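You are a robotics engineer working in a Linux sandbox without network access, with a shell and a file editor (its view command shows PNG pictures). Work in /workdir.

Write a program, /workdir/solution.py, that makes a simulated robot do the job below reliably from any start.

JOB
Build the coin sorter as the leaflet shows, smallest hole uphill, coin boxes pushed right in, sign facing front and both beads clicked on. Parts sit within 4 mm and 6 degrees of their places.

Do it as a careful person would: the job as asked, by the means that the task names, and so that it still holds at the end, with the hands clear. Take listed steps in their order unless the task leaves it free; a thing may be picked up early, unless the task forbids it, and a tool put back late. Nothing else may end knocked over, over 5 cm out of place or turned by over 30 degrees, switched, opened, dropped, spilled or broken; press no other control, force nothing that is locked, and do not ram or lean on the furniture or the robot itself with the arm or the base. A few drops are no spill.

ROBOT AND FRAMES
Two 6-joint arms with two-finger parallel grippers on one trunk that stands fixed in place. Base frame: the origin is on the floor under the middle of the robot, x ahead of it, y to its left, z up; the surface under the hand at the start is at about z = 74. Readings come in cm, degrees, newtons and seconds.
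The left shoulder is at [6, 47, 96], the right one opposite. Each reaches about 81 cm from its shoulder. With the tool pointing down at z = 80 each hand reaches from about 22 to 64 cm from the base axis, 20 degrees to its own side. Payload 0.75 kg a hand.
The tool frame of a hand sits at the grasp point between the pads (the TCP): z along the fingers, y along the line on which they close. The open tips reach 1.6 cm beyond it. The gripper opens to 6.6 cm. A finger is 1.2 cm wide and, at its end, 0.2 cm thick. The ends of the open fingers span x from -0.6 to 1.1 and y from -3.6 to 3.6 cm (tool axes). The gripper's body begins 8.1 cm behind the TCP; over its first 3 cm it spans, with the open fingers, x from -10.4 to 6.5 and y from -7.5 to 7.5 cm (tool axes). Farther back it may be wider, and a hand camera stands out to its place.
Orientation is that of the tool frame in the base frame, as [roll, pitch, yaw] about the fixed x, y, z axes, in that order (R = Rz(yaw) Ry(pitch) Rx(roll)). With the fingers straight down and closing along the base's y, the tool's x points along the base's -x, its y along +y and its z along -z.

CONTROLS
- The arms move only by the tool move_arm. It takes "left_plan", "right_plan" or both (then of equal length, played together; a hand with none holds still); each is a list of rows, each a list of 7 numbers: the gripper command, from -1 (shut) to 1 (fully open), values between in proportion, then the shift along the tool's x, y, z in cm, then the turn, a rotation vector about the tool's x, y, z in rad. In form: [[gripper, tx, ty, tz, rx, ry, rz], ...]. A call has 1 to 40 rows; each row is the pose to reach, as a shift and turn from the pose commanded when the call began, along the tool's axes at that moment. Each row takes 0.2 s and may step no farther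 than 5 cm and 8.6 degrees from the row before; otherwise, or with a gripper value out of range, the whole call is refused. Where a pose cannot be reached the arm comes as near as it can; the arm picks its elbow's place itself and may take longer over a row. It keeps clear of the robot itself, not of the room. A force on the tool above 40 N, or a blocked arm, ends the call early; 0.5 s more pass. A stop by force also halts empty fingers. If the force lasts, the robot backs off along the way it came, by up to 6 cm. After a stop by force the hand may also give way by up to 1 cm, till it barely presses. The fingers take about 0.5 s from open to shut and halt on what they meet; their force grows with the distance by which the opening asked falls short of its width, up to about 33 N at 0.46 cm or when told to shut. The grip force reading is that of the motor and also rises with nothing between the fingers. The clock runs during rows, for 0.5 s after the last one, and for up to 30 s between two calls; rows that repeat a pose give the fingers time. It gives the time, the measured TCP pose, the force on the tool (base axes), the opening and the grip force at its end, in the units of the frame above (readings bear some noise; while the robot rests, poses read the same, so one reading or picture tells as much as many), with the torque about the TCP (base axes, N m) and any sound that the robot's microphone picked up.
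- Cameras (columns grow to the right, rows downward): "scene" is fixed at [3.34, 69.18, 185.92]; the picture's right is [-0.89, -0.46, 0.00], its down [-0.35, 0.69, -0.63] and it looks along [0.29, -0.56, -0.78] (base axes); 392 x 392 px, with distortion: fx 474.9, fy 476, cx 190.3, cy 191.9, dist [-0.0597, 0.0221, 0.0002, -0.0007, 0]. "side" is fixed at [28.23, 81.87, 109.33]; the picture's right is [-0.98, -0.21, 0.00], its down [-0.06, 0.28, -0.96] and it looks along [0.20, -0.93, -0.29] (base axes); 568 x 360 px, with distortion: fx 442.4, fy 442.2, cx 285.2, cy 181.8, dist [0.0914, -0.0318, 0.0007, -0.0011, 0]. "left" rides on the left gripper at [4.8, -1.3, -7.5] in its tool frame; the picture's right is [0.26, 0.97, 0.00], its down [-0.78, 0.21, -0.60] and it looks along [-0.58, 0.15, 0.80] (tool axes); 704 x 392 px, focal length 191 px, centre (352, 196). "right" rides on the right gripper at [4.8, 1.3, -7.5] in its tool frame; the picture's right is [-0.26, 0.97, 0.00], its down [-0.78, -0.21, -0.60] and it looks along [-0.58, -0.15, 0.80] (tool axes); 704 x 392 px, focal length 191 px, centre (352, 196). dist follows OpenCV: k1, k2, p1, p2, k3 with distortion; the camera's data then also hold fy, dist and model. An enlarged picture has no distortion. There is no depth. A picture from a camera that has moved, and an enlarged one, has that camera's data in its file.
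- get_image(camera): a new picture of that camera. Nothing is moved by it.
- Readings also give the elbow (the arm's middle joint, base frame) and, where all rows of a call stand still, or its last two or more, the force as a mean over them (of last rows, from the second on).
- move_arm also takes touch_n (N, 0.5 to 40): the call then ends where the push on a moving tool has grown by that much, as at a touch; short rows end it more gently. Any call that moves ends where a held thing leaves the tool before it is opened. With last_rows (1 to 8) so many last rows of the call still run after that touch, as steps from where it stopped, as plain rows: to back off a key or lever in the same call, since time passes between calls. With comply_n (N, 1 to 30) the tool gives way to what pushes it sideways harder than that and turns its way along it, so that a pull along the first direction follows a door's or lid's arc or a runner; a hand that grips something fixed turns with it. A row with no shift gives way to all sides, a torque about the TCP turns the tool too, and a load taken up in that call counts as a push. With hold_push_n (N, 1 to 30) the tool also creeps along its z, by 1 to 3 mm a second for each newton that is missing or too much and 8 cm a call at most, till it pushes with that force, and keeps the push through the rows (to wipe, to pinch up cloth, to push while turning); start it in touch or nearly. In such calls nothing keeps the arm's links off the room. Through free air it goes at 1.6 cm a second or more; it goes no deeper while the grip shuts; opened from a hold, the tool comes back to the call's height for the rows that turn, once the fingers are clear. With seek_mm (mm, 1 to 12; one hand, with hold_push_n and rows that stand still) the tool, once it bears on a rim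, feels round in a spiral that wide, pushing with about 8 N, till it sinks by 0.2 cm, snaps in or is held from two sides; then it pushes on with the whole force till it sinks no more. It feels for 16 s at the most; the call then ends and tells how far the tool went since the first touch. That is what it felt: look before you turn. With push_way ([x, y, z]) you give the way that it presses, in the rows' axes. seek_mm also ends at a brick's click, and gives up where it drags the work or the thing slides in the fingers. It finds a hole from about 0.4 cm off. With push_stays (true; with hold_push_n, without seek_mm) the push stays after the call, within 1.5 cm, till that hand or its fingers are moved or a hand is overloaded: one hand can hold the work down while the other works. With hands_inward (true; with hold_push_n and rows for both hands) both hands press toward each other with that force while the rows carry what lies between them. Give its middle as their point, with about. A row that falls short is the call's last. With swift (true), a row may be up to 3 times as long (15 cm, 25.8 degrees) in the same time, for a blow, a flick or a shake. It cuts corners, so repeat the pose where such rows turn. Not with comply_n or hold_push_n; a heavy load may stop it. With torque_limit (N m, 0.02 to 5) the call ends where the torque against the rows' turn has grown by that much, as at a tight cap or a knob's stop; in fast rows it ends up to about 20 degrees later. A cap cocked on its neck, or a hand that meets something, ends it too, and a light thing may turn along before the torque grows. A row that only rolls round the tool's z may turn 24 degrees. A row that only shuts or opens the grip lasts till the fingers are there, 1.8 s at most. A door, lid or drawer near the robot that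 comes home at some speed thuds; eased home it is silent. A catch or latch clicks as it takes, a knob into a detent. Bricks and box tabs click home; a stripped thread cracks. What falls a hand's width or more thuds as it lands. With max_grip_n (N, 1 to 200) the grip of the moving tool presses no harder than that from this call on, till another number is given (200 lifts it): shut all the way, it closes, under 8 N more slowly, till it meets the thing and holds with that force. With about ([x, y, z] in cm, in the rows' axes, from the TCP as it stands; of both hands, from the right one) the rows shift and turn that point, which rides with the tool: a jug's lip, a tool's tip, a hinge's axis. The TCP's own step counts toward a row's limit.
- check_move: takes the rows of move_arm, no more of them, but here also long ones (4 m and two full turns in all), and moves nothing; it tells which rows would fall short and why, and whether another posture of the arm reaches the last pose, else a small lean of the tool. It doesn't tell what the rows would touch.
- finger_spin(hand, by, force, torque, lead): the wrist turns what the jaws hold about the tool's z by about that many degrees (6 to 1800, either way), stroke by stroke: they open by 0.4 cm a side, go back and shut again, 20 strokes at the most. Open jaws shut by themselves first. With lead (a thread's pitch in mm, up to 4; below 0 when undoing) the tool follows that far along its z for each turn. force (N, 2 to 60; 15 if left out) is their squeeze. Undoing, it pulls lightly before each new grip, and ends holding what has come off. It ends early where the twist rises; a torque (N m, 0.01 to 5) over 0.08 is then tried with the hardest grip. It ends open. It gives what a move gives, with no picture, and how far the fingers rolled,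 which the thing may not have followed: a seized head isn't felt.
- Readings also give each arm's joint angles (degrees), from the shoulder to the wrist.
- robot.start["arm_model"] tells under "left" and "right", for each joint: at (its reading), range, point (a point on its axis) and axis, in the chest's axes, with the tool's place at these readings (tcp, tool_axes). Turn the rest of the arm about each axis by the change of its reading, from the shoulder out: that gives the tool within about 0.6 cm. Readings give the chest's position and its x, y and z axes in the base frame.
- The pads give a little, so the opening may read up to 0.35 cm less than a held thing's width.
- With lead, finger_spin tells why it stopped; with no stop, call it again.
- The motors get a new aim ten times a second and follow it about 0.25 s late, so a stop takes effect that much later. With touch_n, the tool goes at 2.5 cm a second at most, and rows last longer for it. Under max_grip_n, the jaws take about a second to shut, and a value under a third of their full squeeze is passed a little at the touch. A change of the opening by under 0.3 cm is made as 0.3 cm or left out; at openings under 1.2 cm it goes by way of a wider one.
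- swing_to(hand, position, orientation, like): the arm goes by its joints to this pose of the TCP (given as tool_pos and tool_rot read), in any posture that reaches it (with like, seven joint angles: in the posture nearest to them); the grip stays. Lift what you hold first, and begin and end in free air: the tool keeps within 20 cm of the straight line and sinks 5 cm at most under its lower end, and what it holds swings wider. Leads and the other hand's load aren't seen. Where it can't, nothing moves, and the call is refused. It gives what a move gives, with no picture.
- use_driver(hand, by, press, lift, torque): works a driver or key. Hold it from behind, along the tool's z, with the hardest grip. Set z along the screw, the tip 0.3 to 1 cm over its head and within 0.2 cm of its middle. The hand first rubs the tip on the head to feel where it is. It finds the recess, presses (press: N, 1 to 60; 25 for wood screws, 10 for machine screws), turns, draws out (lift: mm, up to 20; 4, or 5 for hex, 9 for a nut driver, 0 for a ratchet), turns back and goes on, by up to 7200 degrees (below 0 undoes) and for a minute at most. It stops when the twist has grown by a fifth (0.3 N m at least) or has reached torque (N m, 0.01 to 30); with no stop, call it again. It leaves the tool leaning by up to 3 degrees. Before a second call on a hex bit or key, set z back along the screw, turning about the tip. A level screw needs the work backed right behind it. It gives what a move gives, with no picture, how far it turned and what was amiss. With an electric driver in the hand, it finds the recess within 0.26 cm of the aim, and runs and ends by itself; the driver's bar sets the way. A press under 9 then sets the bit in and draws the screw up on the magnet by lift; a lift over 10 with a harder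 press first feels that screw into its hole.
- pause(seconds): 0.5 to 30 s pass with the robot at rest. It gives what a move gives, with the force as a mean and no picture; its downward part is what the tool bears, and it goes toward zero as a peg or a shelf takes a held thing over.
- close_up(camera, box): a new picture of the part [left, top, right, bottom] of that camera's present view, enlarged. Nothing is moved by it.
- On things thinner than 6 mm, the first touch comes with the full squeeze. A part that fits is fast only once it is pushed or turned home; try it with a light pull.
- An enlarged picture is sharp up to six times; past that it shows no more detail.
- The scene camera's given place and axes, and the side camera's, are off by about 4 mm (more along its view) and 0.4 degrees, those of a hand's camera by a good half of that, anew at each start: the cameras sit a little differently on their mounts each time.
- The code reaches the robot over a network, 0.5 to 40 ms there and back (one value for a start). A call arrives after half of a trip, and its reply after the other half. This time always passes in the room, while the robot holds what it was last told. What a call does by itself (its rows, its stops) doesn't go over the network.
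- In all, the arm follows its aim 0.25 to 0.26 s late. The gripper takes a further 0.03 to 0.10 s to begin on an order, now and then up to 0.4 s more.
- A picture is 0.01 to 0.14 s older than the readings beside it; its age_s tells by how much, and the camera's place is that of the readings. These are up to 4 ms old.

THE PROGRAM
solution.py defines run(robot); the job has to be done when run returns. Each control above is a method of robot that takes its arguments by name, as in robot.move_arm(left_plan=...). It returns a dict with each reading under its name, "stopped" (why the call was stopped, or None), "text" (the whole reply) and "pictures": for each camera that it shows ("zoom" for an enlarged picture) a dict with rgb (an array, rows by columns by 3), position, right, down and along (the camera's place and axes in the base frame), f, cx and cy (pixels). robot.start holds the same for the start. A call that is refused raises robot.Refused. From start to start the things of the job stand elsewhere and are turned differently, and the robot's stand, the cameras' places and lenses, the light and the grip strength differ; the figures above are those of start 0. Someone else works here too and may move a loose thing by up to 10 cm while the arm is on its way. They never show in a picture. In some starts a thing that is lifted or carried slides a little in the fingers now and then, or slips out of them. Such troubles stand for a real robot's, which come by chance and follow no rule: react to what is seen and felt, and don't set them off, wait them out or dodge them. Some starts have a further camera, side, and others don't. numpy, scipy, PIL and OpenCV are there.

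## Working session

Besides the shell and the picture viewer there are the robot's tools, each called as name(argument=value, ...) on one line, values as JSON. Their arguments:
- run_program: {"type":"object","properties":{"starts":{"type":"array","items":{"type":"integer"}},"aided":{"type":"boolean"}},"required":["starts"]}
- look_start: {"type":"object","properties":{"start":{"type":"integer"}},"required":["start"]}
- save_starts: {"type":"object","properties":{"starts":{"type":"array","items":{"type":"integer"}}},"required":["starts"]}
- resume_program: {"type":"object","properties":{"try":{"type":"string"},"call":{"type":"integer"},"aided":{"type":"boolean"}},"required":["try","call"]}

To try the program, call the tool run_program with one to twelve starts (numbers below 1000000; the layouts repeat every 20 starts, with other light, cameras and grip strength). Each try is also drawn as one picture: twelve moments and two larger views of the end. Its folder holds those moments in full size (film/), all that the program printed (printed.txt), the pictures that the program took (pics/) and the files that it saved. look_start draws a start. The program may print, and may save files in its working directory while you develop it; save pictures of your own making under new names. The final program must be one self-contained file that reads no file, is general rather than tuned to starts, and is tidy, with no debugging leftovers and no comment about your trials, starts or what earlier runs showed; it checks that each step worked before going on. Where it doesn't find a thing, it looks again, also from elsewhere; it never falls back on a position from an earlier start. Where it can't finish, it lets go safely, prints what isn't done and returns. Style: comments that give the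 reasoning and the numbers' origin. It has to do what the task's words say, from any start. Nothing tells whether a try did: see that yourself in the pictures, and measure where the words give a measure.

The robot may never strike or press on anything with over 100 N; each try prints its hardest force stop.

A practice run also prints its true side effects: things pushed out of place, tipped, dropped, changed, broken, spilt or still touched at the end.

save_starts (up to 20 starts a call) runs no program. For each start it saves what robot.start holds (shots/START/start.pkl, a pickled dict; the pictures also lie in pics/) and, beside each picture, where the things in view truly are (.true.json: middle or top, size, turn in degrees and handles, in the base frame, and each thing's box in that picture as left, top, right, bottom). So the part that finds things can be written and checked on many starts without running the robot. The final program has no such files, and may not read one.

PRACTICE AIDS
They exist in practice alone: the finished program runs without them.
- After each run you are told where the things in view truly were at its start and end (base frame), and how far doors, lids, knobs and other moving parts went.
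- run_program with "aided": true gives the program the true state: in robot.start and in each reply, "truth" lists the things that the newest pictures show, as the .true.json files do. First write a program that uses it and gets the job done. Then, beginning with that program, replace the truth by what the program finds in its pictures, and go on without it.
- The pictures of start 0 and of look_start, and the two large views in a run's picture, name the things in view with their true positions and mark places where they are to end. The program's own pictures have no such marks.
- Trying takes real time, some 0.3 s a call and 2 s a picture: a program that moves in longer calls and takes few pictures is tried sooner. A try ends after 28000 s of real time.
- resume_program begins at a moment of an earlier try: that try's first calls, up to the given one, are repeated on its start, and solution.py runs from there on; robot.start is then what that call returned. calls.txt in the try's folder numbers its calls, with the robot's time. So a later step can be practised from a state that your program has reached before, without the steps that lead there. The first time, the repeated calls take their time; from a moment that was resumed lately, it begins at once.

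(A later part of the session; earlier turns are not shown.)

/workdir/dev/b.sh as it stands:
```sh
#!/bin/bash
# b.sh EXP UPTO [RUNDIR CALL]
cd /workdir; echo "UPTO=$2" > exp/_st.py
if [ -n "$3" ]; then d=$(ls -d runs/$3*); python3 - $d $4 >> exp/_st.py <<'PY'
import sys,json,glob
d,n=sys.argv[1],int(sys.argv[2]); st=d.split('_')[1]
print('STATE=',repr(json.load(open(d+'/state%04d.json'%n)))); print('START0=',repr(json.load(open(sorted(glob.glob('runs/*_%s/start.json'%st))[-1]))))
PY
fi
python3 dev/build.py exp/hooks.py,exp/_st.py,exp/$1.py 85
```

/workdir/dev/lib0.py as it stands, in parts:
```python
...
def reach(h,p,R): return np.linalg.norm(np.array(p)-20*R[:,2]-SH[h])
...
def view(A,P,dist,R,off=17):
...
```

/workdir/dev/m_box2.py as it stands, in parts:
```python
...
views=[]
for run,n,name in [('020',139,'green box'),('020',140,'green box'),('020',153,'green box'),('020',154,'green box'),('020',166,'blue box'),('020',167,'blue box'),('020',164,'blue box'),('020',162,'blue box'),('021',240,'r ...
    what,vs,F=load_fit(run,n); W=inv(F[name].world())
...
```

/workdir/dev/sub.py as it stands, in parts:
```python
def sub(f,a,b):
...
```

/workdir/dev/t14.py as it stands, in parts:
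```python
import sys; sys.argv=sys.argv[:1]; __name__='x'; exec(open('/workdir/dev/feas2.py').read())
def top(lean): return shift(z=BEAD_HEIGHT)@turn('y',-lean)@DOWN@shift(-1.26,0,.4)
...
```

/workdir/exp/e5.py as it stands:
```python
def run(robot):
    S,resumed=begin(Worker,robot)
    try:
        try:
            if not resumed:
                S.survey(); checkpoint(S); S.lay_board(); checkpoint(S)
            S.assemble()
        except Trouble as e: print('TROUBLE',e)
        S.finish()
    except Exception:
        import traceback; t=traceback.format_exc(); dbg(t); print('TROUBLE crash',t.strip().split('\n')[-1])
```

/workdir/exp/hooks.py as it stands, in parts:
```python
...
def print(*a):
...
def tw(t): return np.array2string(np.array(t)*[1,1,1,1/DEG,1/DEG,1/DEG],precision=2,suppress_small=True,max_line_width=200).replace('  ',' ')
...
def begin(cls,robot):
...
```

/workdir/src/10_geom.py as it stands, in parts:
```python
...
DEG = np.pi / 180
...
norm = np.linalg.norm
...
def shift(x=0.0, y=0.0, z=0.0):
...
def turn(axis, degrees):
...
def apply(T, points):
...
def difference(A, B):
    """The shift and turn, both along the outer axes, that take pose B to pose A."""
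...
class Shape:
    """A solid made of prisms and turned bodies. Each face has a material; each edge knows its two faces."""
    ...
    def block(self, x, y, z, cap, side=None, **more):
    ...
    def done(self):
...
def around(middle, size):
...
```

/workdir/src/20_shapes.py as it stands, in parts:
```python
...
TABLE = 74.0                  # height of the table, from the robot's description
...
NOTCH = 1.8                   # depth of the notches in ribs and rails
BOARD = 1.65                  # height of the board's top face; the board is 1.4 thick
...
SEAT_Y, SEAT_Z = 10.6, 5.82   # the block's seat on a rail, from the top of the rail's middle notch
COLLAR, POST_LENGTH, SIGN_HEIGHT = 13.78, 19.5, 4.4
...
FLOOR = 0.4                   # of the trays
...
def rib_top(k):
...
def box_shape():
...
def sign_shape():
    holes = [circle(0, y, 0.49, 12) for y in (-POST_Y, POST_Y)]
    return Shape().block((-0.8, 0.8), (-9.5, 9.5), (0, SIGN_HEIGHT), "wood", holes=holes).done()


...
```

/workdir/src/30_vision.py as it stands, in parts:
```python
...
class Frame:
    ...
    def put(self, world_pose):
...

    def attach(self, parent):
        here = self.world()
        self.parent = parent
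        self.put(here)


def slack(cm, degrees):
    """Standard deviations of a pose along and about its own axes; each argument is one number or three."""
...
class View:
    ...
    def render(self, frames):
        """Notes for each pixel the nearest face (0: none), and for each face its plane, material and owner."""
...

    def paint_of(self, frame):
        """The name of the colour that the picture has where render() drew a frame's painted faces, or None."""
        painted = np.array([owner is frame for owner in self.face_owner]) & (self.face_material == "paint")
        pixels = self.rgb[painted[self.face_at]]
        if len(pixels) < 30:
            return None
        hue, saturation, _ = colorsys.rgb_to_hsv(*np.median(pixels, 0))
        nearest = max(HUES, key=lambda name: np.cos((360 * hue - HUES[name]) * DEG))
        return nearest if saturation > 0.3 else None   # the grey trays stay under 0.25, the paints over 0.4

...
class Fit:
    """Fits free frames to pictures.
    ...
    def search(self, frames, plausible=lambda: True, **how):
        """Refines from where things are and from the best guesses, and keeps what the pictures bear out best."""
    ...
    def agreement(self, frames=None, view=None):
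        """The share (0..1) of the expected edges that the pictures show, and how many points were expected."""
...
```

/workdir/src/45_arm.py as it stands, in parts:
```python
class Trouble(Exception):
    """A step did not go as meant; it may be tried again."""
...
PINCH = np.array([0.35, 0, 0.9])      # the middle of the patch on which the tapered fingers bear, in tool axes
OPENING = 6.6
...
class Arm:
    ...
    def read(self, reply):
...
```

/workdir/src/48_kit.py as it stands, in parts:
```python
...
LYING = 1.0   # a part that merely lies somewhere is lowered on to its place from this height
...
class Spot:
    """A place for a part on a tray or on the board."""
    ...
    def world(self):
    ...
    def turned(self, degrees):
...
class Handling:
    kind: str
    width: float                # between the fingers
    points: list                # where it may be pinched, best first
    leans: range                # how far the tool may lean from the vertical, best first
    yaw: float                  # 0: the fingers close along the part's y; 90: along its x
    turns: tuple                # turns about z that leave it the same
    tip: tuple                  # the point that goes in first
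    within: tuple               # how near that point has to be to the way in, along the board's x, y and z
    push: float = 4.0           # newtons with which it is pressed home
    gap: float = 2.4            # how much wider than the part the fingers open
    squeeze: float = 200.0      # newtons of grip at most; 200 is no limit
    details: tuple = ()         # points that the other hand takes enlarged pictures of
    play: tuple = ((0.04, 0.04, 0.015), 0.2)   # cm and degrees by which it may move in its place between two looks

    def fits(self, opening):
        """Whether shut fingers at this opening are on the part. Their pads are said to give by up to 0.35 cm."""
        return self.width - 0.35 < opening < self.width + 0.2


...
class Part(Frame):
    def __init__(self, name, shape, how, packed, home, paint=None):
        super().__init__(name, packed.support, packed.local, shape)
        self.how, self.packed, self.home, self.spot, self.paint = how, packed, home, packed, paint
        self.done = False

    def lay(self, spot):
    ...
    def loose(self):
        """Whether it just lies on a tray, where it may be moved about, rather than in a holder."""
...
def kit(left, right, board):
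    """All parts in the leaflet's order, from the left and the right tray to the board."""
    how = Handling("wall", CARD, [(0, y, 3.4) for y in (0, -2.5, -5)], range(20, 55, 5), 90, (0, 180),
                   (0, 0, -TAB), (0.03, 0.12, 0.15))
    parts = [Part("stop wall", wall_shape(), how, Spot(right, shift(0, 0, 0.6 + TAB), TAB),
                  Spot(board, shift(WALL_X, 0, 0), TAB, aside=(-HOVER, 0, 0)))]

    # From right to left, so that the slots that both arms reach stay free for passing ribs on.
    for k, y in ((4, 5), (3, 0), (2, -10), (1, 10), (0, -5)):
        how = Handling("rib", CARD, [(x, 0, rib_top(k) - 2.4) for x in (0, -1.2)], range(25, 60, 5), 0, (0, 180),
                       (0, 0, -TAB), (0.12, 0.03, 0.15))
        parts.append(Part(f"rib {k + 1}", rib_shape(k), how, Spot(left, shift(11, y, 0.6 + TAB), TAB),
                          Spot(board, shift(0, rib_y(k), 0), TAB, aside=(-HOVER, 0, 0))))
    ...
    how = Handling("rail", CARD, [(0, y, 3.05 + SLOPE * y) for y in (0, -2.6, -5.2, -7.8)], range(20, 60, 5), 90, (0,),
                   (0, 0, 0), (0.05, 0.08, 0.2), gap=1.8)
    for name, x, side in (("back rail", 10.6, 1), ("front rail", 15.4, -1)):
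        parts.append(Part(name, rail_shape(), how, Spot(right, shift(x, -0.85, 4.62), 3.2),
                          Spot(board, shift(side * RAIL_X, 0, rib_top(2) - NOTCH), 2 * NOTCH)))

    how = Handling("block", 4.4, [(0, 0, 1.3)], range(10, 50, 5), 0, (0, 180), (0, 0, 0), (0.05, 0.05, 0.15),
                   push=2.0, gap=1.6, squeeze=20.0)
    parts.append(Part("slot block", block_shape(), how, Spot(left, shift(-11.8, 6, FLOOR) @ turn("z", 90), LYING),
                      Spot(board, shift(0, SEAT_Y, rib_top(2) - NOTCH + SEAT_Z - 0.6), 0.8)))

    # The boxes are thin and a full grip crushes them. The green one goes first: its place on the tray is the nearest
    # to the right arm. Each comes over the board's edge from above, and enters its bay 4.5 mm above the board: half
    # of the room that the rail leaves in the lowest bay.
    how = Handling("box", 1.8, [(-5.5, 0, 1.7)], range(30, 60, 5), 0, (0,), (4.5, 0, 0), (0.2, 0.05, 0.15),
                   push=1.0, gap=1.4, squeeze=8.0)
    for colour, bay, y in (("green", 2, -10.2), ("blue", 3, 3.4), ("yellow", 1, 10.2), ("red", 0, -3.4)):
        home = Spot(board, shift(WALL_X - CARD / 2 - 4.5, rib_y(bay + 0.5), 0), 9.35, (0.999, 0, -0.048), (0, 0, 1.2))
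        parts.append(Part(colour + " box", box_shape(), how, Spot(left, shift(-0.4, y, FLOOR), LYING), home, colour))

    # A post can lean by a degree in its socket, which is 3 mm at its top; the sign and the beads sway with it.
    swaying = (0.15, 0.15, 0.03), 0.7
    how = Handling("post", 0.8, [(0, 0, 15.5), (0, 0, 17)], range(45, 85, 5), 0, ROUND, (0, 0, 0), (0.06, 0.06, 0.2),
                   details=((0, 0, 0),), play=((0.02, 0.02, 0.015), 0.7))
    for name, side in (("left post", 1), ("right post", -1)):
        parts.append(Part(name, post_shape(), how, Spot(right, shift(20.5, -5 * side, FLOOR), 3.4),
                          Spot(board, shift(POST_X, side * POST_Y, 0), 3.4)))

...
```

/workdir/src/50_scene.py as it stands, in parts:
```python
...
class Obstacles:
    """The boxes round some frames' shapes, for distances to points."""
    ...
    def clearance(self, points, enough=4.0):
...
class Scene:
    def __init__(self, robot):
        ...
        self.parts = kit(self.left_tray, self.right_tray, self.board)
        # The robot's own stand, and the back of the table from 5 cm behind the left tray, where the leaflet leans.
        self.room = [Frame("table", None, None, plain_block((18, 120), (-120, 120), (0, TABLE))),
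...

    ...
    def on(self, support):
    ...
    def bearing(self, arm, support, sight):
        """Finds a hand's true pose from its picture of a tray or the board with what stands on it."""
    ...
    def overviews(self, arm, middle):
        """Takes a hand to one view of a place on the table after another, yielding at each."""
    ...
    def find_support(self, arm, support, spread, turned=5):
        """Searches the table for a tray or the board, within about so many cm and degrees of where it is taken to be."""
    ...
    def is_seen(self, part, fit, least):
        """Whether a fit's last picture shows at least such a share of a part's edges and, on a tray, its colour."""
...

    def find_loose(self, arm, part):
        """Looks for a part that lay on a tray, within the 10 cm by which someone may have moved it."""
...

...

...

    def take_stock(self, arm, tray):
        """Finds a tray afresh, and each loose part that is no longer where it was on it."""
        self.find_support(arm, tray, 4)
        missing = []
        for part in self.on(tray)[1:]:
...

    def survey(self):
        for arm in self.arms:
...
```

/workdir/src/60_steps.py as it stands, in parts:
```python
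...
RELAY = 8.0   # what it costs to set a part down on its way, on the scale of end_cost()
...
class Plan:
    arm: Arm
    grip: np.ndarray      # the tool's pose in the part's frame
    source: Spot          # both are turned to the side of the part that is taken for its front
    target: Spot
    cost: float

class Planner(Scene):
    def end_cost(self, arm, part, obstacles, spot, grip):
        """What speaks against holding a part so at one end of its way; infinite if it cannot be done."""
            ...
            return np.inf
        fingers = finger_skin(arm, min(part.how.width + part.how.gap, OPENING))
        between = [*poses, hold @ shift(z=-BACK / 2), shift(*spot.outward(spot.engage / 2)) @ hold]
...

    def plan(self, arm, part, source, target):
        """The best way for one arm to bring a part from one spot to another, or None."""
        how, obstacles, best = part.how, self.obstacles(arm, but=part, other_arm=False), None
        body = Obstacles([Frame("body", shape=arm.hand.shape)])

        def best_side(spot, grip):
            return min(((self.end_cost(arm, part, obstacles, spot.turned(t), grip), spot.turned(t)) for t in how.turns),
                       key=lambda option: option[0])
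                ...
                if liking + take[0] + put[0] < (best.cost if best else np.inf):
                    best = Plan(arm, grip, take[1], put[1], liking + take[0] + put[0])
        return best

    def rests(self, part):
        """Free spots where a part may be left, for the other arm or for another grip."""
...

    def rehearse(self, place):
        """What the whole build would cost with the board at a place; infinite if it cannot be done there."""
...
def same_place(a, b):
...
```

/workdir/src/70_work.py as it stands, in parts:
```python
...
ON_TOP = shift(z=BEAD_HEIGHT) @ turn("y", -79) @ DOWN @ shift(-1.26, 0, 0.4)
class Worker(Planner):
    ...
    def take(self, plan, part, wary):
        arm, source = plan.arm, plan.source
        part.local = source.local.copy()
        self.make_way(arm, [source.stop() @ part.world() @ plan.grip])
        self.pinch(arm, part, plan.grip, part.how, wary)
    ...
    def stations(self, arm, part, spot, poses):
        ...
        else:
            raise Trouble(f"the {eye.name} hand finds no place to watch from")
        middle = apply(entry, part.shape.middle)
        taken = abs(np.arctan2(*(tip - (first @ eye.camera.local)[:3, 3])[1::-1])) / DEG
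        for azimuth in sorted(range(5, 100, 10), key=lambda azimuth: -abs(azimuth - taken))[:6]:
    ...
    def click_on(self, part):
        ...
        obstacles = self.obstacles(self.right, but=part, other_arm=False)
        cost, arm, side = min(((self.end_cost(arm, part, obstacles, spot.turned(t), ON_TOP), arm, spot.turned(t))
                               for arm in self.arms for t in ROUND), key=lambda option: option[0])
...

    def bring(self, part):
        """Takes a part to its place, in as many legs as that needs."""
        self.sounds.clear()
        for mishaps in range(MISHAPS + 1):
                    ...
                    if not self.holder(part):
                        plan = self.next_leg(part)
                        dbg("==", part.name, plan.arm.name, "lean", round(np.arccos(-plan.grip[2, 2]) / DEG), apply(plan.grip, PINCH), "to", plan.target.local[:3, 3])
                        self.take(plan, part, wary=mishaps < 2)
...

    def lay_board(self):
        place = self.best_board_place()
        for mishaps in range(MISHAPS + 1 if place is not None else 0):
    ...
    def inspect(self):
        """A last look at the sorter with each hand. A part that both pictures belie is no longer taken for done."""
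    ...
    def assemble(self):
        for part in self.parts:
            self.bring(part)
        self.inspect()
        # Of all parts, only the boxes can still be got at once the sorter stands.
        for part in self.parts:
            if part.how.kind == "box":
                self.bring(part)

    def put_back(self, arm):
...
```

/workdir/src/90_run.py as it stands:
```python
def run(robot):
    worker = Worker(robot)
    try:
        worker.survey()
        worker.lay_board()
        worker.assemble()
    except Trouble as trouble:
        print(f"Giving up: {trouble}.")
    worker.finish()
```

View /workdir/pics/a.png

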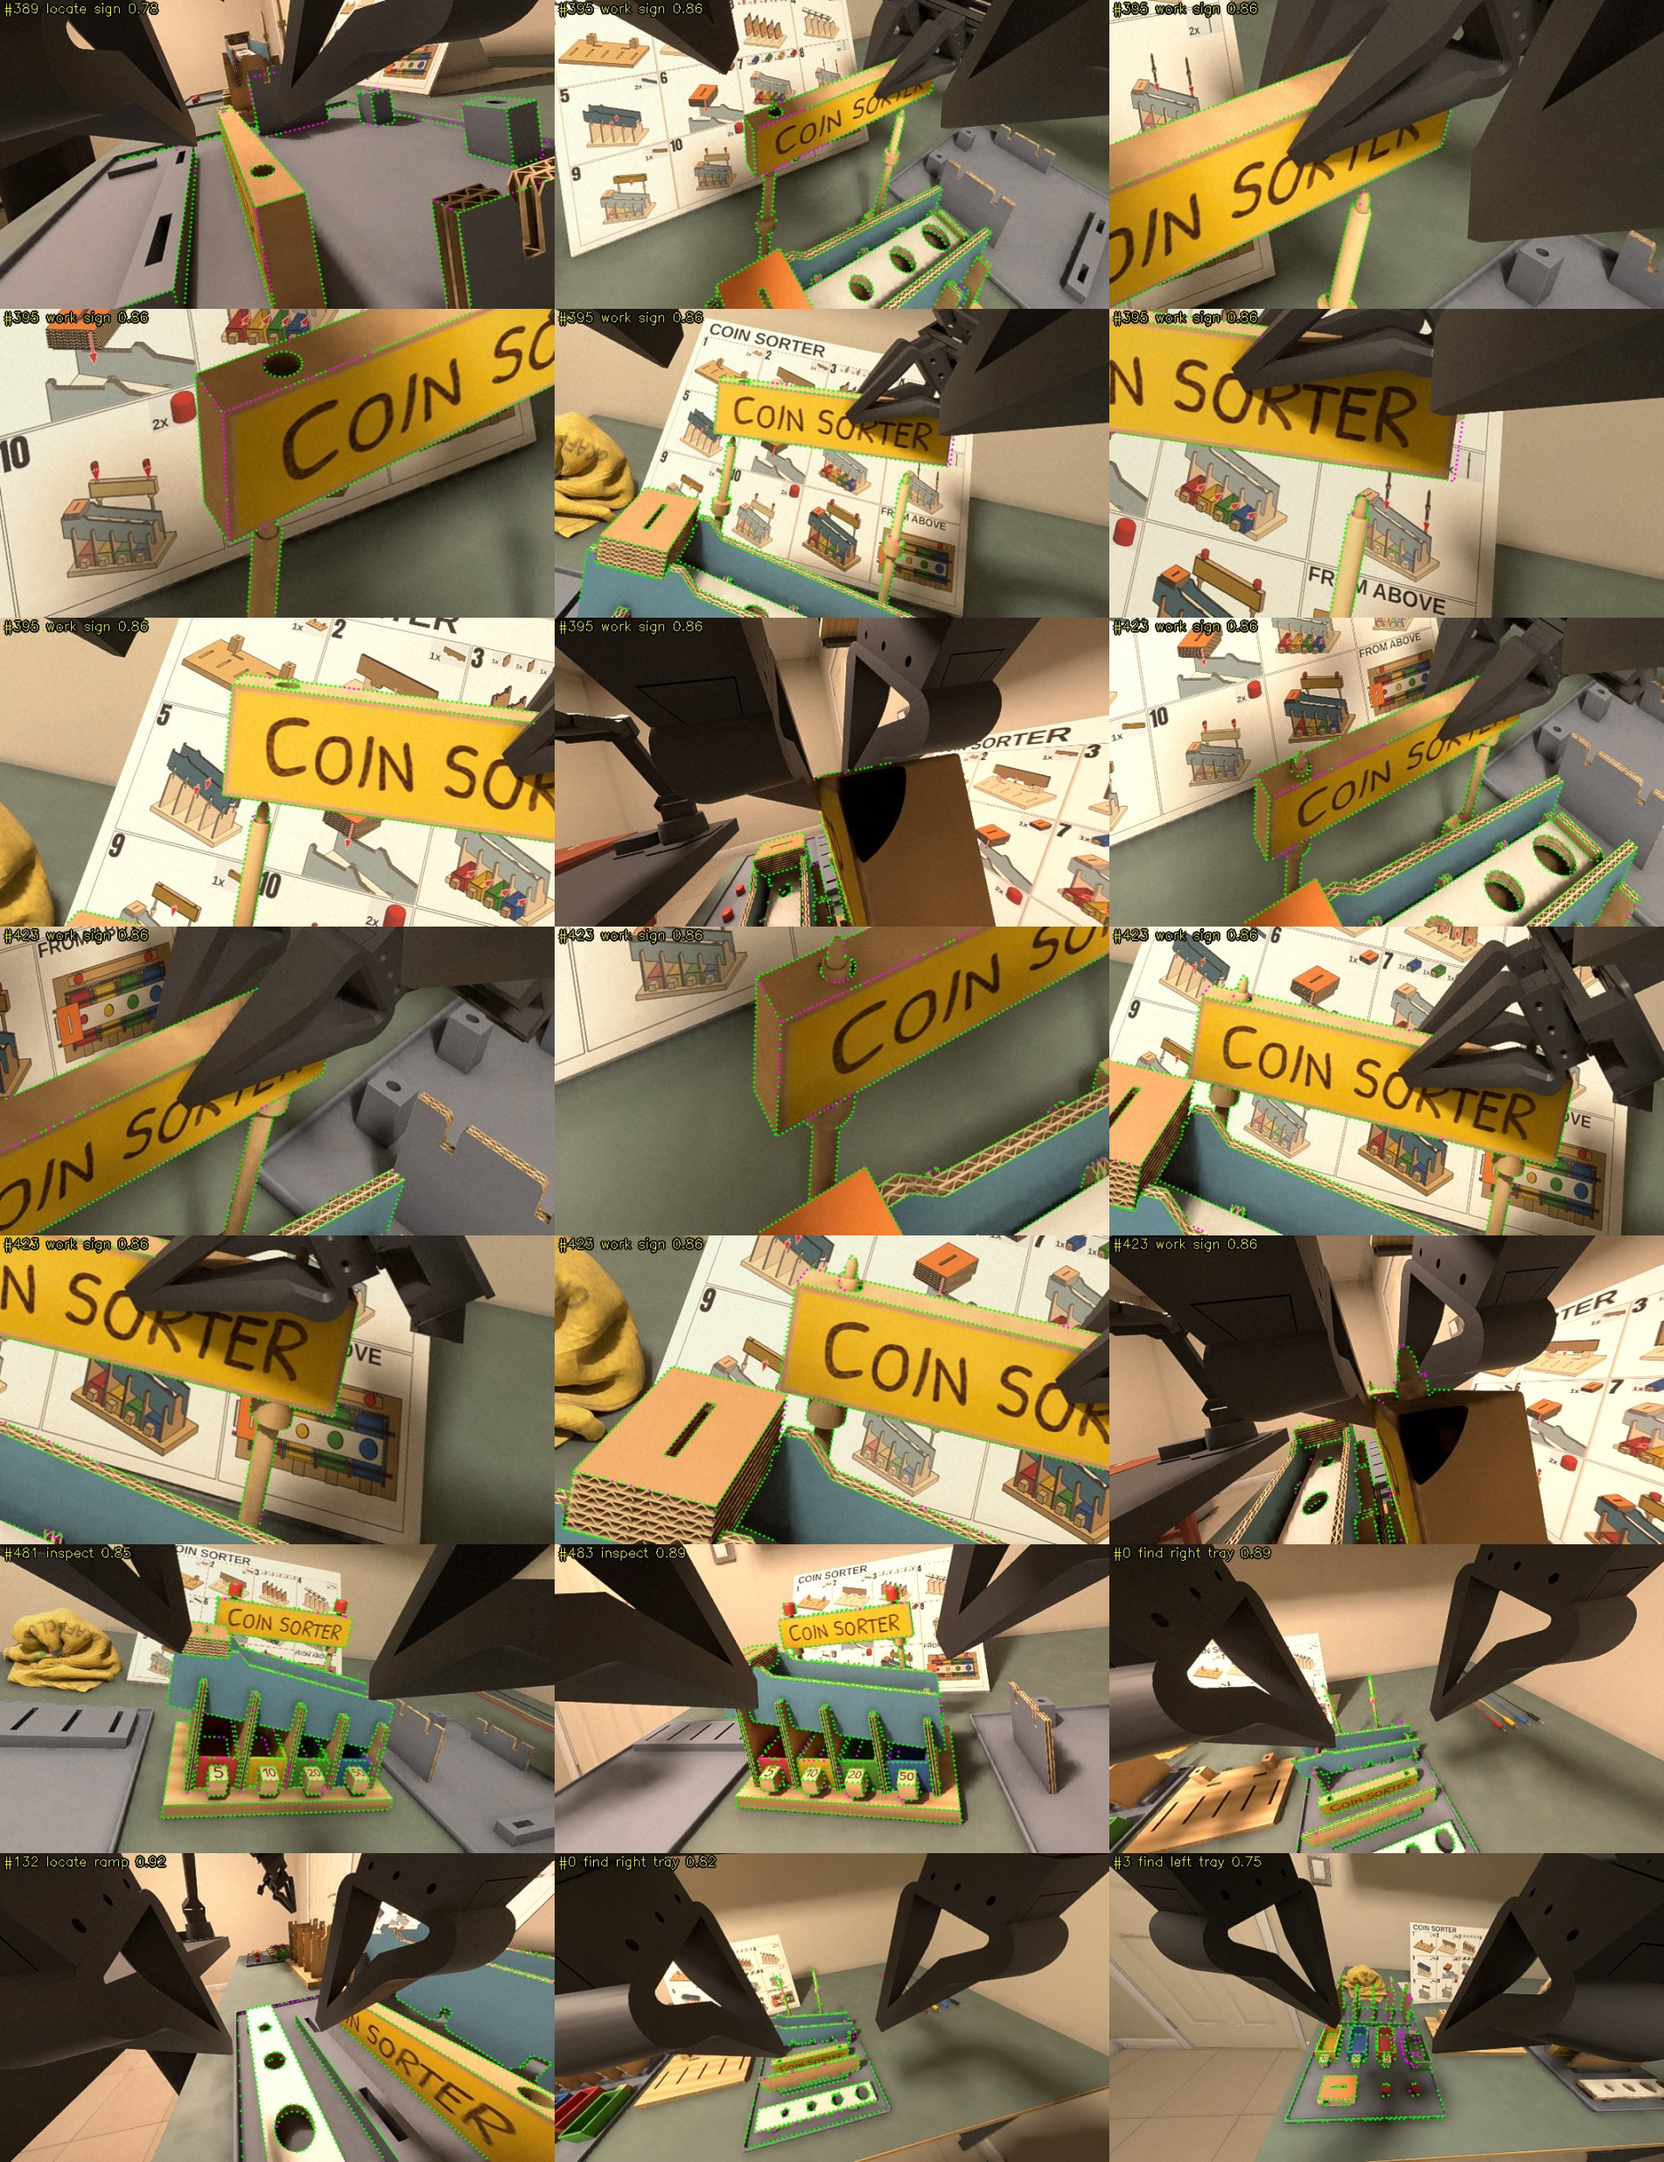

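```bash
cd /workdir; cp -r src /tmp/src_ctx8; cat dev/sub.py; python3 - <<'E'
import sys; sys.path.insert(0,'dev')
from sub import sub
K='src/48_kit.py'
sub(K,'''    leans: range                # how far''','''    leans: tuple                # how far''')
sub(K,'''    def __init__(self, name, shape, how, packed, home, paint=None):
        super().__init__(name, packed.support, packed.local, shape)
        self.how, self.packed, self.home, self.spot, self.paint = how, packed, home, packed, paint
        self.done = False
''','''    """how: the way it is to be handled. spare: other ways, only for getting it out of an awkward place on its tray."""

    def __init__(self, name, shape, how, packed, home, paint=None, spare=()):
        super().__init__(name, packed.support, packed.local, shape)
        self.how, self.hows, self.paint = how, [how, *spare], paint
        self.packed, self.home, self.spot, self.done = packed, home, packed, False
''')
sub(K,'''                      Spot(board, shift(0, SEAT_Y, rib_top(2) - NOTCH + SEAT_Z - 0.6), 0.8)))
''','''                      Spot(board, shift(0, SEAT_Y, rib_top(2) - NOTCH + SEAT_Z - 0.6), 0.8),
                      spare=[replace(how, leans=(0, -10, -20))]))
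''')
sub(K,'''                   push=1.0, gap=1.4, squeeze=8.0)
''','''                   push=1.0, gap=1.4, squeeze=8.0)
    by_body = [replace(how, width=4.3, points=[(x, 0, 2.3) for x in (0, 3, -2.8)], leans=(0, 10, -10, 20, -20), yaw=yaw,
                       gap=1.8) for yaw in (0, 180)]
''')
sub(K,'''        parts.append(Part(colour + " box", box_shape(), how, Spot(left, shift(-0.4, y, FLOOR), LYING), home, colour))
''','''        packed = Spot(left, shift(-0.4, y, FLOOR), LYING)
        parts.append(Part(colour + " box", box_shape(), how, packed, home, colour, by_body))
''')

P='src/60_steps.py'
sub(P,'''    arm: Arm
    grip:''','''    arm: Arm
    how: Handling
    grip:''')
sub(P,'''    def end_cost(self, arm, part, obstacles, spot, grip):''','''    def end_cost(self, arm, how, obstacles, spot, grip):''')
sub(P,'''min(part.how.width + part.how.gap, OPENING)''','''min(how.width + how.gap, OPENING)''')
sub(P,'''    def plan(self, arm, part, source, target):
        """The best way for one arm to bring a part from one spot to another, or None."""
        how, obstacles, best = part.how, self.obstacles(arm, but=part, other_arm=False), None
''','''    def plan(self, arm, part, how, source, target):
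        """The best way for one arm to bring a part from one spot to another, or None."""
        obstacles, best = self.obstacles(arm, but=part, other_arm=False), None
''')
sub(P,'''self.end_cost(arm, part, obstacles, spot.turned(t), grip)''','''self.end_cost(arm, how, obstacles, spot.turned(t), grip)''')
sub(P,'''Plan(arm, grip, take[1]''','''Plan(arm, how, grip, take[1]''')
s=open(P).read()
a=s.index('    def rests(self'); b=s.index('    def rehearse(')
s=s[:a]+'''    def plans(self, part, hows, source, target):
        found = (self.plan(arm, part, how, source, target) for arm in self.arms for how in hows)
        return sorted(filter(None, found), key=lambda plan: plan.cost)

    def rests(self, part, here, awkward):
        """Free spots where a part may be left, for the other arm or for another grip; more if it lies awkwardly."""
        kind = part.how.kind
        alike = [other for other in self.parts if other.how.kind == kind]
        spots = [other.home for other in alike if other is not part and kind in ("rib", "box")]
        if kind == "box":   # the tray has 9 cm of room in front of the boxes
            spots += [replace(other.packed, local=shift(-nearer) @ other.packed.local)
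                      for nearer in ((0, 3, 6, 9) if awkward else (0,)) for other in alike]
        elif awkward and part.loose():
            spots.append(part.packed)
        if kind == "bead":
            spots.append(Spot(self.board, shift(0, SEAT_Y + 1.2, rib_top(2) - NOTCH + SEAT_Z + 1.8)))   # on the block
        others = Obstacles([other for other in self.parts if other is not part and (other in alike or other.loose())]
                           + self.room[1:])
        return [spot for spot in spots if norm(difference(spot.world(), here.world()) / slack(1, 10)) > 1
                and others.clearance(apply(spot.world(), part.shape.skin)) > 0.3]

    def route(self, part, here, awkward=False):
        """The cost and the first leg of the cheapest way home from a spot: straight there or by way of one rest.

        awkward: one more rest may come first, and a spare grip may bring the part there.
        """
        direct = self.plans(part, part.hows[:1], here, part.home)
        best = (direct[0].cost, direct[0]) if direct else (np.inf, None)
        for rest in self.rests(part, here, awkward) if best[0] > RELAY else ():
            for first in self.plans(part, part.hows if awkward else part.hows[:1], here, rest)[:1]:
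                if first.cost + RELAY >= best[0]:
                    continue
                onward = ([self.route(part, rest)[0]] if awkward else
                          [plan.cost for plan in self.plans(part, part.hows[:1], rest, part.home)])
                best = min(best, (first.cost + RELAY + min(onward, default=np.inf), first), key=lambda way: way[0])
        return best

    def next_leg(self, part):
        """The plan that brings a part home, or else to a rest from which an arm can."""
        here = replace(part.spot, local=part.local)
        plan = self.route(part, here)[1]
        if not plan and part.loose():
            plan = self.route(part, here, awkward=True)[1]
        if not plan:
            raise Trouble(f"no arm can bring the {part.name} to its place")
        return plan

'''+s[b:]
open(P,'w').write(s)

W='src/70_work.py'
sub(W,'''        part.local = source.local.copy()
''','''        part.local, part.how = source.local.copy(), plan.how
''')
sub(W,'''self.end_cost(arm, part, obstacles, spot.turned(t), ON_TOP)''','''self.end_cost(arm, part.how, obstacles, spot.turned(t), ON_TOP)''')
sub(W,'''        else:
            raise Trouble(f"the {eye.name} hand finds no place to watch from")
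''','''        else:
            if spot.support is not self.board and spot.engage <= LYING:
                return []   # for merely laying a part on a tray, the hand's own camera will do
            raise Trouble(f"the {eye.name} hand finds no place to watch from")
''')
E
cat > dev/t20.py <<'E'
import sys; sys.argv=sys.argv[:1]+[]; __name__='x'; exec(open('/workdir/dev/feas2.py').read())
def upto(W,name):
    for p in W.parts:
        if p.name==name: return p
        p.lay(p.home)
def legs(W,p):
    t=time.time()
    try:
        while not same_place(p.spot,p.home):
            pl=W.next_leg(p); print('   ',pl.arm.name,'w',pl.how.width,'yaw',pl.how.yaw,'lean',round(np.arccos(-pl.grip[2,2])/DEG),apply(pl.grip,PINCH),'to',pl.target.support.name,pl.target.local[:3,3],'%.1f'%pl.cost,'%.0fs'%(time.time()-t)); p.lay(pl.target)
    except Trouble as e: print('   ',e,'%.0fs'%(time.time()-t))
for n,board,name,local in [(16,(48.5,-8.6),'green box',shift(-2.8,-11.1,.4)@turn('z',181)),(14,(48,-6),'blue box',shift(-8.3,4.3,.4)),
    (16,(48.5,-8.6),'green box',shift(-1,-10.2,.4)@turn('z',140)),(16,(48.5,-8.6),'yellow box',shift(-2.8,10.2,.4)@turn('z',181)),
    (9,(48,-16),'green box',shift(-2.8,-11.1,.4)@turn('z',181)),(0,(48.5,-6),'blue box',shift(-10,3,.4)@turn('z',90)),(14,(48,-6),'slot block',shift(-13.5,9,.4)@turn('z',90))]:
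    W=world(n); W.board.local[:2,3]=board; p=upto(W,name); p.lay(replace(p.spot,local=local)); print(n,name); legs(W,p)
E
cat dev/lib.py | head -20; python3 dev/t20.py
```

```text
def sub(f,a,b):
    f='/workdir/'+f; s=open(f).read(); assert s.count(a)==1,(f,a,s.count(a)); open(f,'w').write(s.replace(a,b))
import json,glob,sys,time,pickle
for _f in sorted(glob.glob('/workdir/src/[1-8]*.py')): exec(compile(open(_f).read(),_f,'exec'))
np.set_printoptions(precision=3,suppress=True,linewidth=170)
def load(f):
    d=json.load(open(f[:-4]+'.json')); rgb=cv2.imread(f)[...,::-1].copy()
    R=np.array([d['right'],d['down'],d['along']]).T; u,_,v=np.linalg.svd(R)
    V=View(rgb,d['f'],d['cx'],d['cy'],Frame('cam',None,pose(d['position'],u@v))); V.name=f.split('/')[-1]; V.T0=V.camera.local.copy(); return V
def V_(run,n): return load(sorted(glob.glob('/workdir/runs/%03d*/pics/%03d_*.png'%(run,n)))[0])
def show(ims,out='pics/a.png',cols=2):
    h=max(i.shape[0] for i in ims); w=max(i.shape[1] for i in ims)
    W=np.zeros((h*((len(ims)+cols-1)//cols),w*cols,3),np.uint8)
    for k,i in enumerate(ims): W[h*(k//cols):h*(k//cols)+i.shape[0],w*(k%cols):w*(k%cols)+i.shape[1]]=i
    cv2.imwrite('/workdir/'+out,W[...,::-1])
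def overlay(view,drawn,counted=None,s=1.5,rot=True,text=''):
    view.render(drawn); im=cv2.resize(view.rgb,None,fx=s,fy=s,interpolation=cv2.INTER_CUBIC)
    for fr in (drawn if counted is None else counted):
        e=view.edge_points(fr)
        if not len(e.points): continue
        px=view.pixel_of(apply(fr.world(),e.points)); pl,q=view.edge_candidates(e,3)
        hit=np.max(q*np.exp(-.5*((pl-np.sum(px*e.normal,1)[:,None])/1.2)**2),1)
16 green box
    no arm can bring the green box to its place 1s
14 blue box
    left w 4.3 yaw 0 lean 0 [0.  0.  2.3] to left tray [-0.4  3.4  0.4] 0.0 4s
    left w 1.8 yaw 0 lean 35 [-5.5  0.   1.7] to board [0.25 7.8  0.  ] 4.0 5s
    right w 1.8 yaw 0 lean 40 [-5.5  0.   1.7] to board [ 0.25 -7.8   0.  ] 6.3 5s
16 green box
    left w 4.3 yaw 180 lean 10 [-2.8  0.   2.3] to left tray [ -3.4 -10.2   0.4] 18.0 2s
    left w 1.8 yaw 0 lean 40 [-5.5  0.   1.7] to board [0.25 7.8  0.  ] 3.1 3s
    right w 1.8 yaw 0 lean 40 [-5.5  0.   1.7] to board [ 0.25 -2.6   0.  ] 5.2 3s
16 yellow box
    left w 4.3 yaw 0 lean 0 [0.  0.  2.3] to left tray [-6.4  3.4  0.4] 0.0 13s
    left w 1.8 yaw 0 lean 45 [-5.5  0.   1.7] to board [0.25 7.8  0.  ] 3.3 14s
    right w 1.8 yaw 0 lean 40 [-5.5  0.   1.7] to board [0.25 2.6  0.  ] 5.2 14s
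9 green box
    left w 4.3 yaw 180 lean 0 [0.  0.  2.3] to left tray [ -0.4 -10.2   0.4] 1.5 4s
    right w 1.8 yaw 0 lean 35 [-5.5  0.   1.7] to board [ 0.25 -2.6   0.  ] 3.6 4s
0 blue box
    left w 4.3 yaw 0 lean 0 [0.  0.  2.3] to left tray [-3.4  3.4  0.4] 0.0 8s
    left w 1.8 yaw 0 lean 40 [-5.5  0.   1.7] to board [0.25 7.8  0.  ] 2.9 8s
    right w 1.8 yaw 0 lean 40 [-5.5  0.   1.7] to board [ 0.25 -7.8   0.  ] 5.5 9s
14 slot block
    left w 4.4 yaw 0 lean 35 [0.  0.  1.3] to board [ 0.   10.6  13.14] 5.9 0s
```

```bash
cd /workdir; cat > dev/t21.py <<'E'
import sys; sys.argv=sys.argv[:1]+[]; __name__='x'; src=open('/workdir/dev/t20.py').read(); exec(src[:src.index('for n,board')])
def dbg(*a): pass
local=shift(-2.8,-11.1,.4)@turn('z',181)
for first in ('stop wall','ramp','green box'):
    W=world(16); W.board.local[:2,3]=(48.5,-8.6); upto(W,first); p=[q for q in W.parts if q.name=='green box'][0]; p.lay(replace(p.spot,local=local))
    here=p.spot; out=[]
    for rest in W.rests(p,here,True):
        if rest.support is W.left_tray:
            out+=[(rest.local[:2,3].round(1).tolist(),round(pl.cost,1)) for pl in W.plans(p,p.hows,here,rest)[:1]]
    print(first,out)
W=world(16); p=[q for q in W.parts if q.name=='green box'][0]; p.lay(replace(p.spot,local=local))
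for x,y in ((48.5,-9.2),(48.5,-9.8),(48.5,-10.6),(49.2,-9.5),(48,-10)):
    t=time.time(); print(x,y,W.rehearse(shift(x,y,TABLE+BOARD)),time.time()-t,flush=True)
E
python3 dev/t21.py
```

```text
stop wall [([-0.4, -10.2], np.float64(20.0)), ([-3.4, -10.2], np.float64(6.4))]
ramp [([-0.4, -10.2], np.float64(15.2)), ([-3.4, -10.2], np.float64(6.4))]
green box []
48.5 -9.2 inf 0.0005362033843994141
48.5 -9.8 inf 0.0003962516784667969
48.5 -10.6 inf 0.00038623809814453125
49.2 -9.5 inf 0.00037026405334472656
48 -10 inf 0.00037932395935058594
```

```bash
cd /workdir; python3 - <<'E'
import sys; sys.path.insert(0,'dev')
from sub import sub
P='src/60_steps.py'
sub(P,'''    def rehearse(self, place):''','''    def righting_leg(self, box):
        """The plan that turns a box's tab to the front if it points elsewhere, or None."""
        if norm(difference(box.local, box.packed.local)[3:]) < 30 * DEG:
            return None
        here = replace(box.spot, local=box.local)
        plans = [plan for rest in self.rests(box, here, True) if rest.support is box.parent
                 for plan in self.plans(box, box.hows, here, rest)]
        return min(plans, key=lambda plan: plan.cost + 0.3 * norm((plan.target.local - box.packed.local)[:3, 3]),
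                   default=None)

    def rehearse(self, place):''')
W='src/70_work.py'
sub(W,'''    def bring(self, part):
        """Takes a part to its place, in as many legs as that needs."""
''','''    def bring(self, part, next_leg):
        """Carries a part leg by leg, until it is in its place or next_leg has no more to do with it."""
''')
sub(W,'''                        plan = self.next_leg(part)
''','''                        plan = next_leg(part)
                        if plan is None:
                            return
''')
sub(W,'''    def lay_board(self):
        place''','''    def prepare(self):
        """Turns boxes the right way round while no sorter is in the hand's way, and lays the board within reach."""
        for box in self.boxes:
            self.bring(box, self.righting_leg)
        place''')
sub(W,'''            self.bring(part)
        self.inspect()
        # Of all parts, only the boxes can still be got at once the sorter stands.
        for part in self.parts:
            if part.how.kind == "box":
                self.bring(part)
''','''            self.bring(part, self.next_leg)
        self.inspect()
        for box in self.boxes:   # of all parts, only these can still be got at once the sorter stands
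            self.bring(box, self.next_leg)
''')
sub('src/90_run.py','lay_board','prepare')
sub('exp/e5.py','lay_board','prepare')
S='src/50_scene.py'
sub(S,'''        # The robot's own stand,''','''        self.boxes = [part for part in self.parts if part.how.kind == "box"]
        # The robot's own stand,''')
s=open(S).read()
a=s.index('    def find_loose(self'); b=s.index('    def survey(')
s=s[:a]+'''    def search_round(self, part, sight, spread, angles, least, **how):
        """Searches a picture for a loose part, within about so many cm and turned by about each of the angles.

        The part is taken to lie where it fits best. False if no fit shows at least such a share of its edges.
        """
        others = Obstacles([other for other in self.on(part.parent)[1:] if other is not part])
        before, middle, finds = part.local, part.shape.middle, []

        def plausible():
            return self.is_seen(part, fit, least) and others.clearance(apply(part.world(), part.shape.skin)) > -0.3

        for angle in angles:
            part.local = before @ shift(*middle) @ turn("z", angle) @ shift(*-middle)
            fit = Fit([(*sight[:2], [part])], {part: slack((spread, spread, 0.1), (0.5, 0.5, 2.5 * spread))})
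            share, total = fit.search([part], plausible, **how).agreement()
            self.report("find %s %d" % (part.name, angle), fit)
            if plausible():   # a part that fits alike either way round is left as it was taken to be
                finds.append(((share - 0.25) * total * (0.95 if angle else 1), part.local))
        part.local = max(finds, key=lambda find: find[0], default=(0, before))[1]
        if finds and part.how.kind == "sign" and sight[0].is_blank(part, sight[1]):
            part.local = part.local @ turn("z", 180)
        part.lay(replace(part.spot, local=part.local))
        return bool(finds)

    def find_loose(self, arm, part):
        """Looks for a part that lay on a tray, within the 10 cm by which someone may have moved it."""
        for _ in self.overviews(arm, apply(part.world(), part.shape.middle)):
            sight = self.sight(arm, [part], apply(part.world(), part.shape.points), 11)
            self.bearing(arm, part.parent, sight)
            if self.search_round(part, sight, 5, range(0, 360 // len(part.how.turns), 30), 0.55, count=12000, keep=10):
                return
        raise Trouble(f"the {part.name} was not found")

    def take_stock(self, arm, tray, spread):
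        """Finds a tray, and sees how each loose part lies on it. Gives those that are not where they were."""
        self.find_support(arm, tray, spread)
        missing = []
        for part in self.on(tray)[1:]:
            if part.loose():
                sight = self.sight(arm, self.on(tray), apply(part.world(), part.shape.points), 5)
                self.bearing(arm, tray, sight)
                if not self.search_round(part, sight, 0.6, (0, 180)[:1 + (len(part.how.turns) == 1)], 0.62):
                    missing.append(part)
        return missing

'''+s[b:]
open(S,'w').write(s)
E
grep -n "take_stock" src/*; sed -n '/def survey/,$p' src/50_scene.py
```

```text
src/50_scene.py:286:    def take_stock(self, arm, tray, spread):
src/70_work.py:394:            self.take_stock(eye, support)
    def survey(self):
        for arm in self.arms:
            raised = shift(z=max(0, TABLE + 28 - arm.hand.world()[2, 3])) @ arm.hand.world()   # well above the posts
            if arm.chain.stretch(raised) < STRETCH:
                arm.move(raised, step=2, learn=0.8)
            if not (arm.find_camera() or arm.find_camera()):
                print(f"The {arm.name} camera does not show its fingers well; going by its stated place.")
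        # Both arms see the board, which ties together what each finds on its own side.
        self.find_support(self.right, self.right_tray, 7)
        self.find_support(self.right, self.board, 7)
        self.find_support(self.left, self.board, 0.3, 0.7)
        self.find_support(self.left, self.left_tray, 7)
```

```bash
cd /workdir; python3 - <<'E'
import sys; sys.path.insert(0,'dev')
from sub import sub
V='src/30_vision.py'
sub(V,'''    def paint_of(self, frame):
        """The name of the colour that the picture has where render() drew a frame's painted faces, or None."""
        painted = np.array([owner is frame for owner in self.face_owner]) & (self.face_material == "paint")
        pixels = self.rgb[painted[self.face_at]]
''','''    def pixels_of(self, frame, material):
        """The picture's colours where render() drew a frame's faces of one material."""
        chosen = np.array([owner is frame for owner in self.face_owner]) & (self.face_material == material)
        return self.rgb[chosen[self.face_at]]

    def lettered(self, frame, material):
        """Whether these faces bear dark lettering; None if too little of them is in view."""
        pixels = self.pixels_of(frame, material).sum(1)
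        if len(pixels) < 300:
            return None
        dbg("lettering", material, len(pixels), np.percentile(pixels, [3, 5, 10]) / np.median(pixels))
        return bool(np.percentile(pixels, 5) < 0.78 * np.median(pixels))

    def paint_of(self, frame):
        """The name of the colour of a frame's painted faces, or None."""
        pixels = self.pixels_of(frame, "paint")
''')
sub(V,'''    def attach(self, parent):
        here = self.world()
        self.parent = parent
        self.put(here)

''','')
sub('src/20_shapes.py','''    return Shape().block((-0.8, 0.8), (-9.5, 9.5), (0, SIGN_HEIGHT), "wood", holes=holes).done()
''','''    shape = Shape().block((-0.8, 0.8), (-9.5, 9.5), (0, SIGN_HEIGHT), "wood", holes=holes)
    for x, face in ((-0.8, "front"), (0.8, "back")):   # where the lettering is, and where it would be on the back
        shape.block(around(x, 0.02), (-8, 8), (1.2, SIGN_HEIGHT - 1), face, seen=False)
    return shape.done()
''')
S='src/50_scene.py'
sub(S,'''        before, middle, finds = part.local, part.shape.middle, []

        def plausible():
            return self.is_seen(part, fit, least) and others.clearance(apply(part.world(), part.shape.skin)) > -0.3
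''','''        view, before, middle, finds = sight[0], part.local, part.shape.middle, []

        def plausible():
            backward = view.lettered(part, "back") or view.lettered(part, "front") is False
            return (self.is_seen(part, fit, least) and not backward
                    and others.clearance(apply(part.world(), part.shape.skin)) > -0.3)
''')
sub(S,'''        if finds and part.how.kind == "sign" and sight[0].is_blank(part, sight[1]):
            part.local = part.local @ turn("z", 180)
''','')
sub(S,'''    def take_stock(self, arm, tray, spread):
        """Finds a tray, and sees how each loose part lies on it. Gives those that are not where they were."""
        self.find_support(arm, tray, spread)
        missing = []
''','''    def take_stock(self, arm, tray):
        """Sees where and which way round each loose part lies on a tray that the hand has just found."""
        missing = []
''')
sub(S,'''                    missing.append(part)
        return missing
''','''                    missing.append(part)
        for part in missing:
            with suppress(Trouble):   # it may be hidden by a neighbour, and is looked for again when its turn comes
                self.find_loose(arm, part)
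''')
sub(S,'''        self.find_support(self.right, self.right_tray, 7)
''','''        self.find_support(self.right, self.right_tray, 7)
        self.take_stock(self.right, self.right_tray)
''')
sub(S,'''        self.find_support(self.left, self.left_tray, 7)''','''        self.find_support(self.left, self.left_tray, 7)
        self.take_stock(self.left, self.left_tray)''')
sub('src/70_work.py','''            self.take_stock(eye, support)
''','''            self.find_support(eye, support, 4)
            self.take_stock(eye, support)
''')
E
grep -n "attach" dev/*.py exp/*.py src/* | head -5
cat > exp/e9.py <<'E'
def run(robot):
    S,resumed=begin(Worker,robot)
    try:
        S.survey()
        print('stock',*['%s%s'%(p.name.replace(' ','')[:6],tw(difference(p.local,p.packed.local))) for p in S.parts if p.loose() and norm(difference(p.local,p.packed.local)/slack(.25,2))>1],'cpu %.0f'%time.process_time())
    except Exception:
        import traceback; t=traceback.format_exc(); dbg(t); print('TROUBLE crash',t.strip().split('\n')[-1])
E
dev/b.sh e9 19
```

```text
(no output)
```

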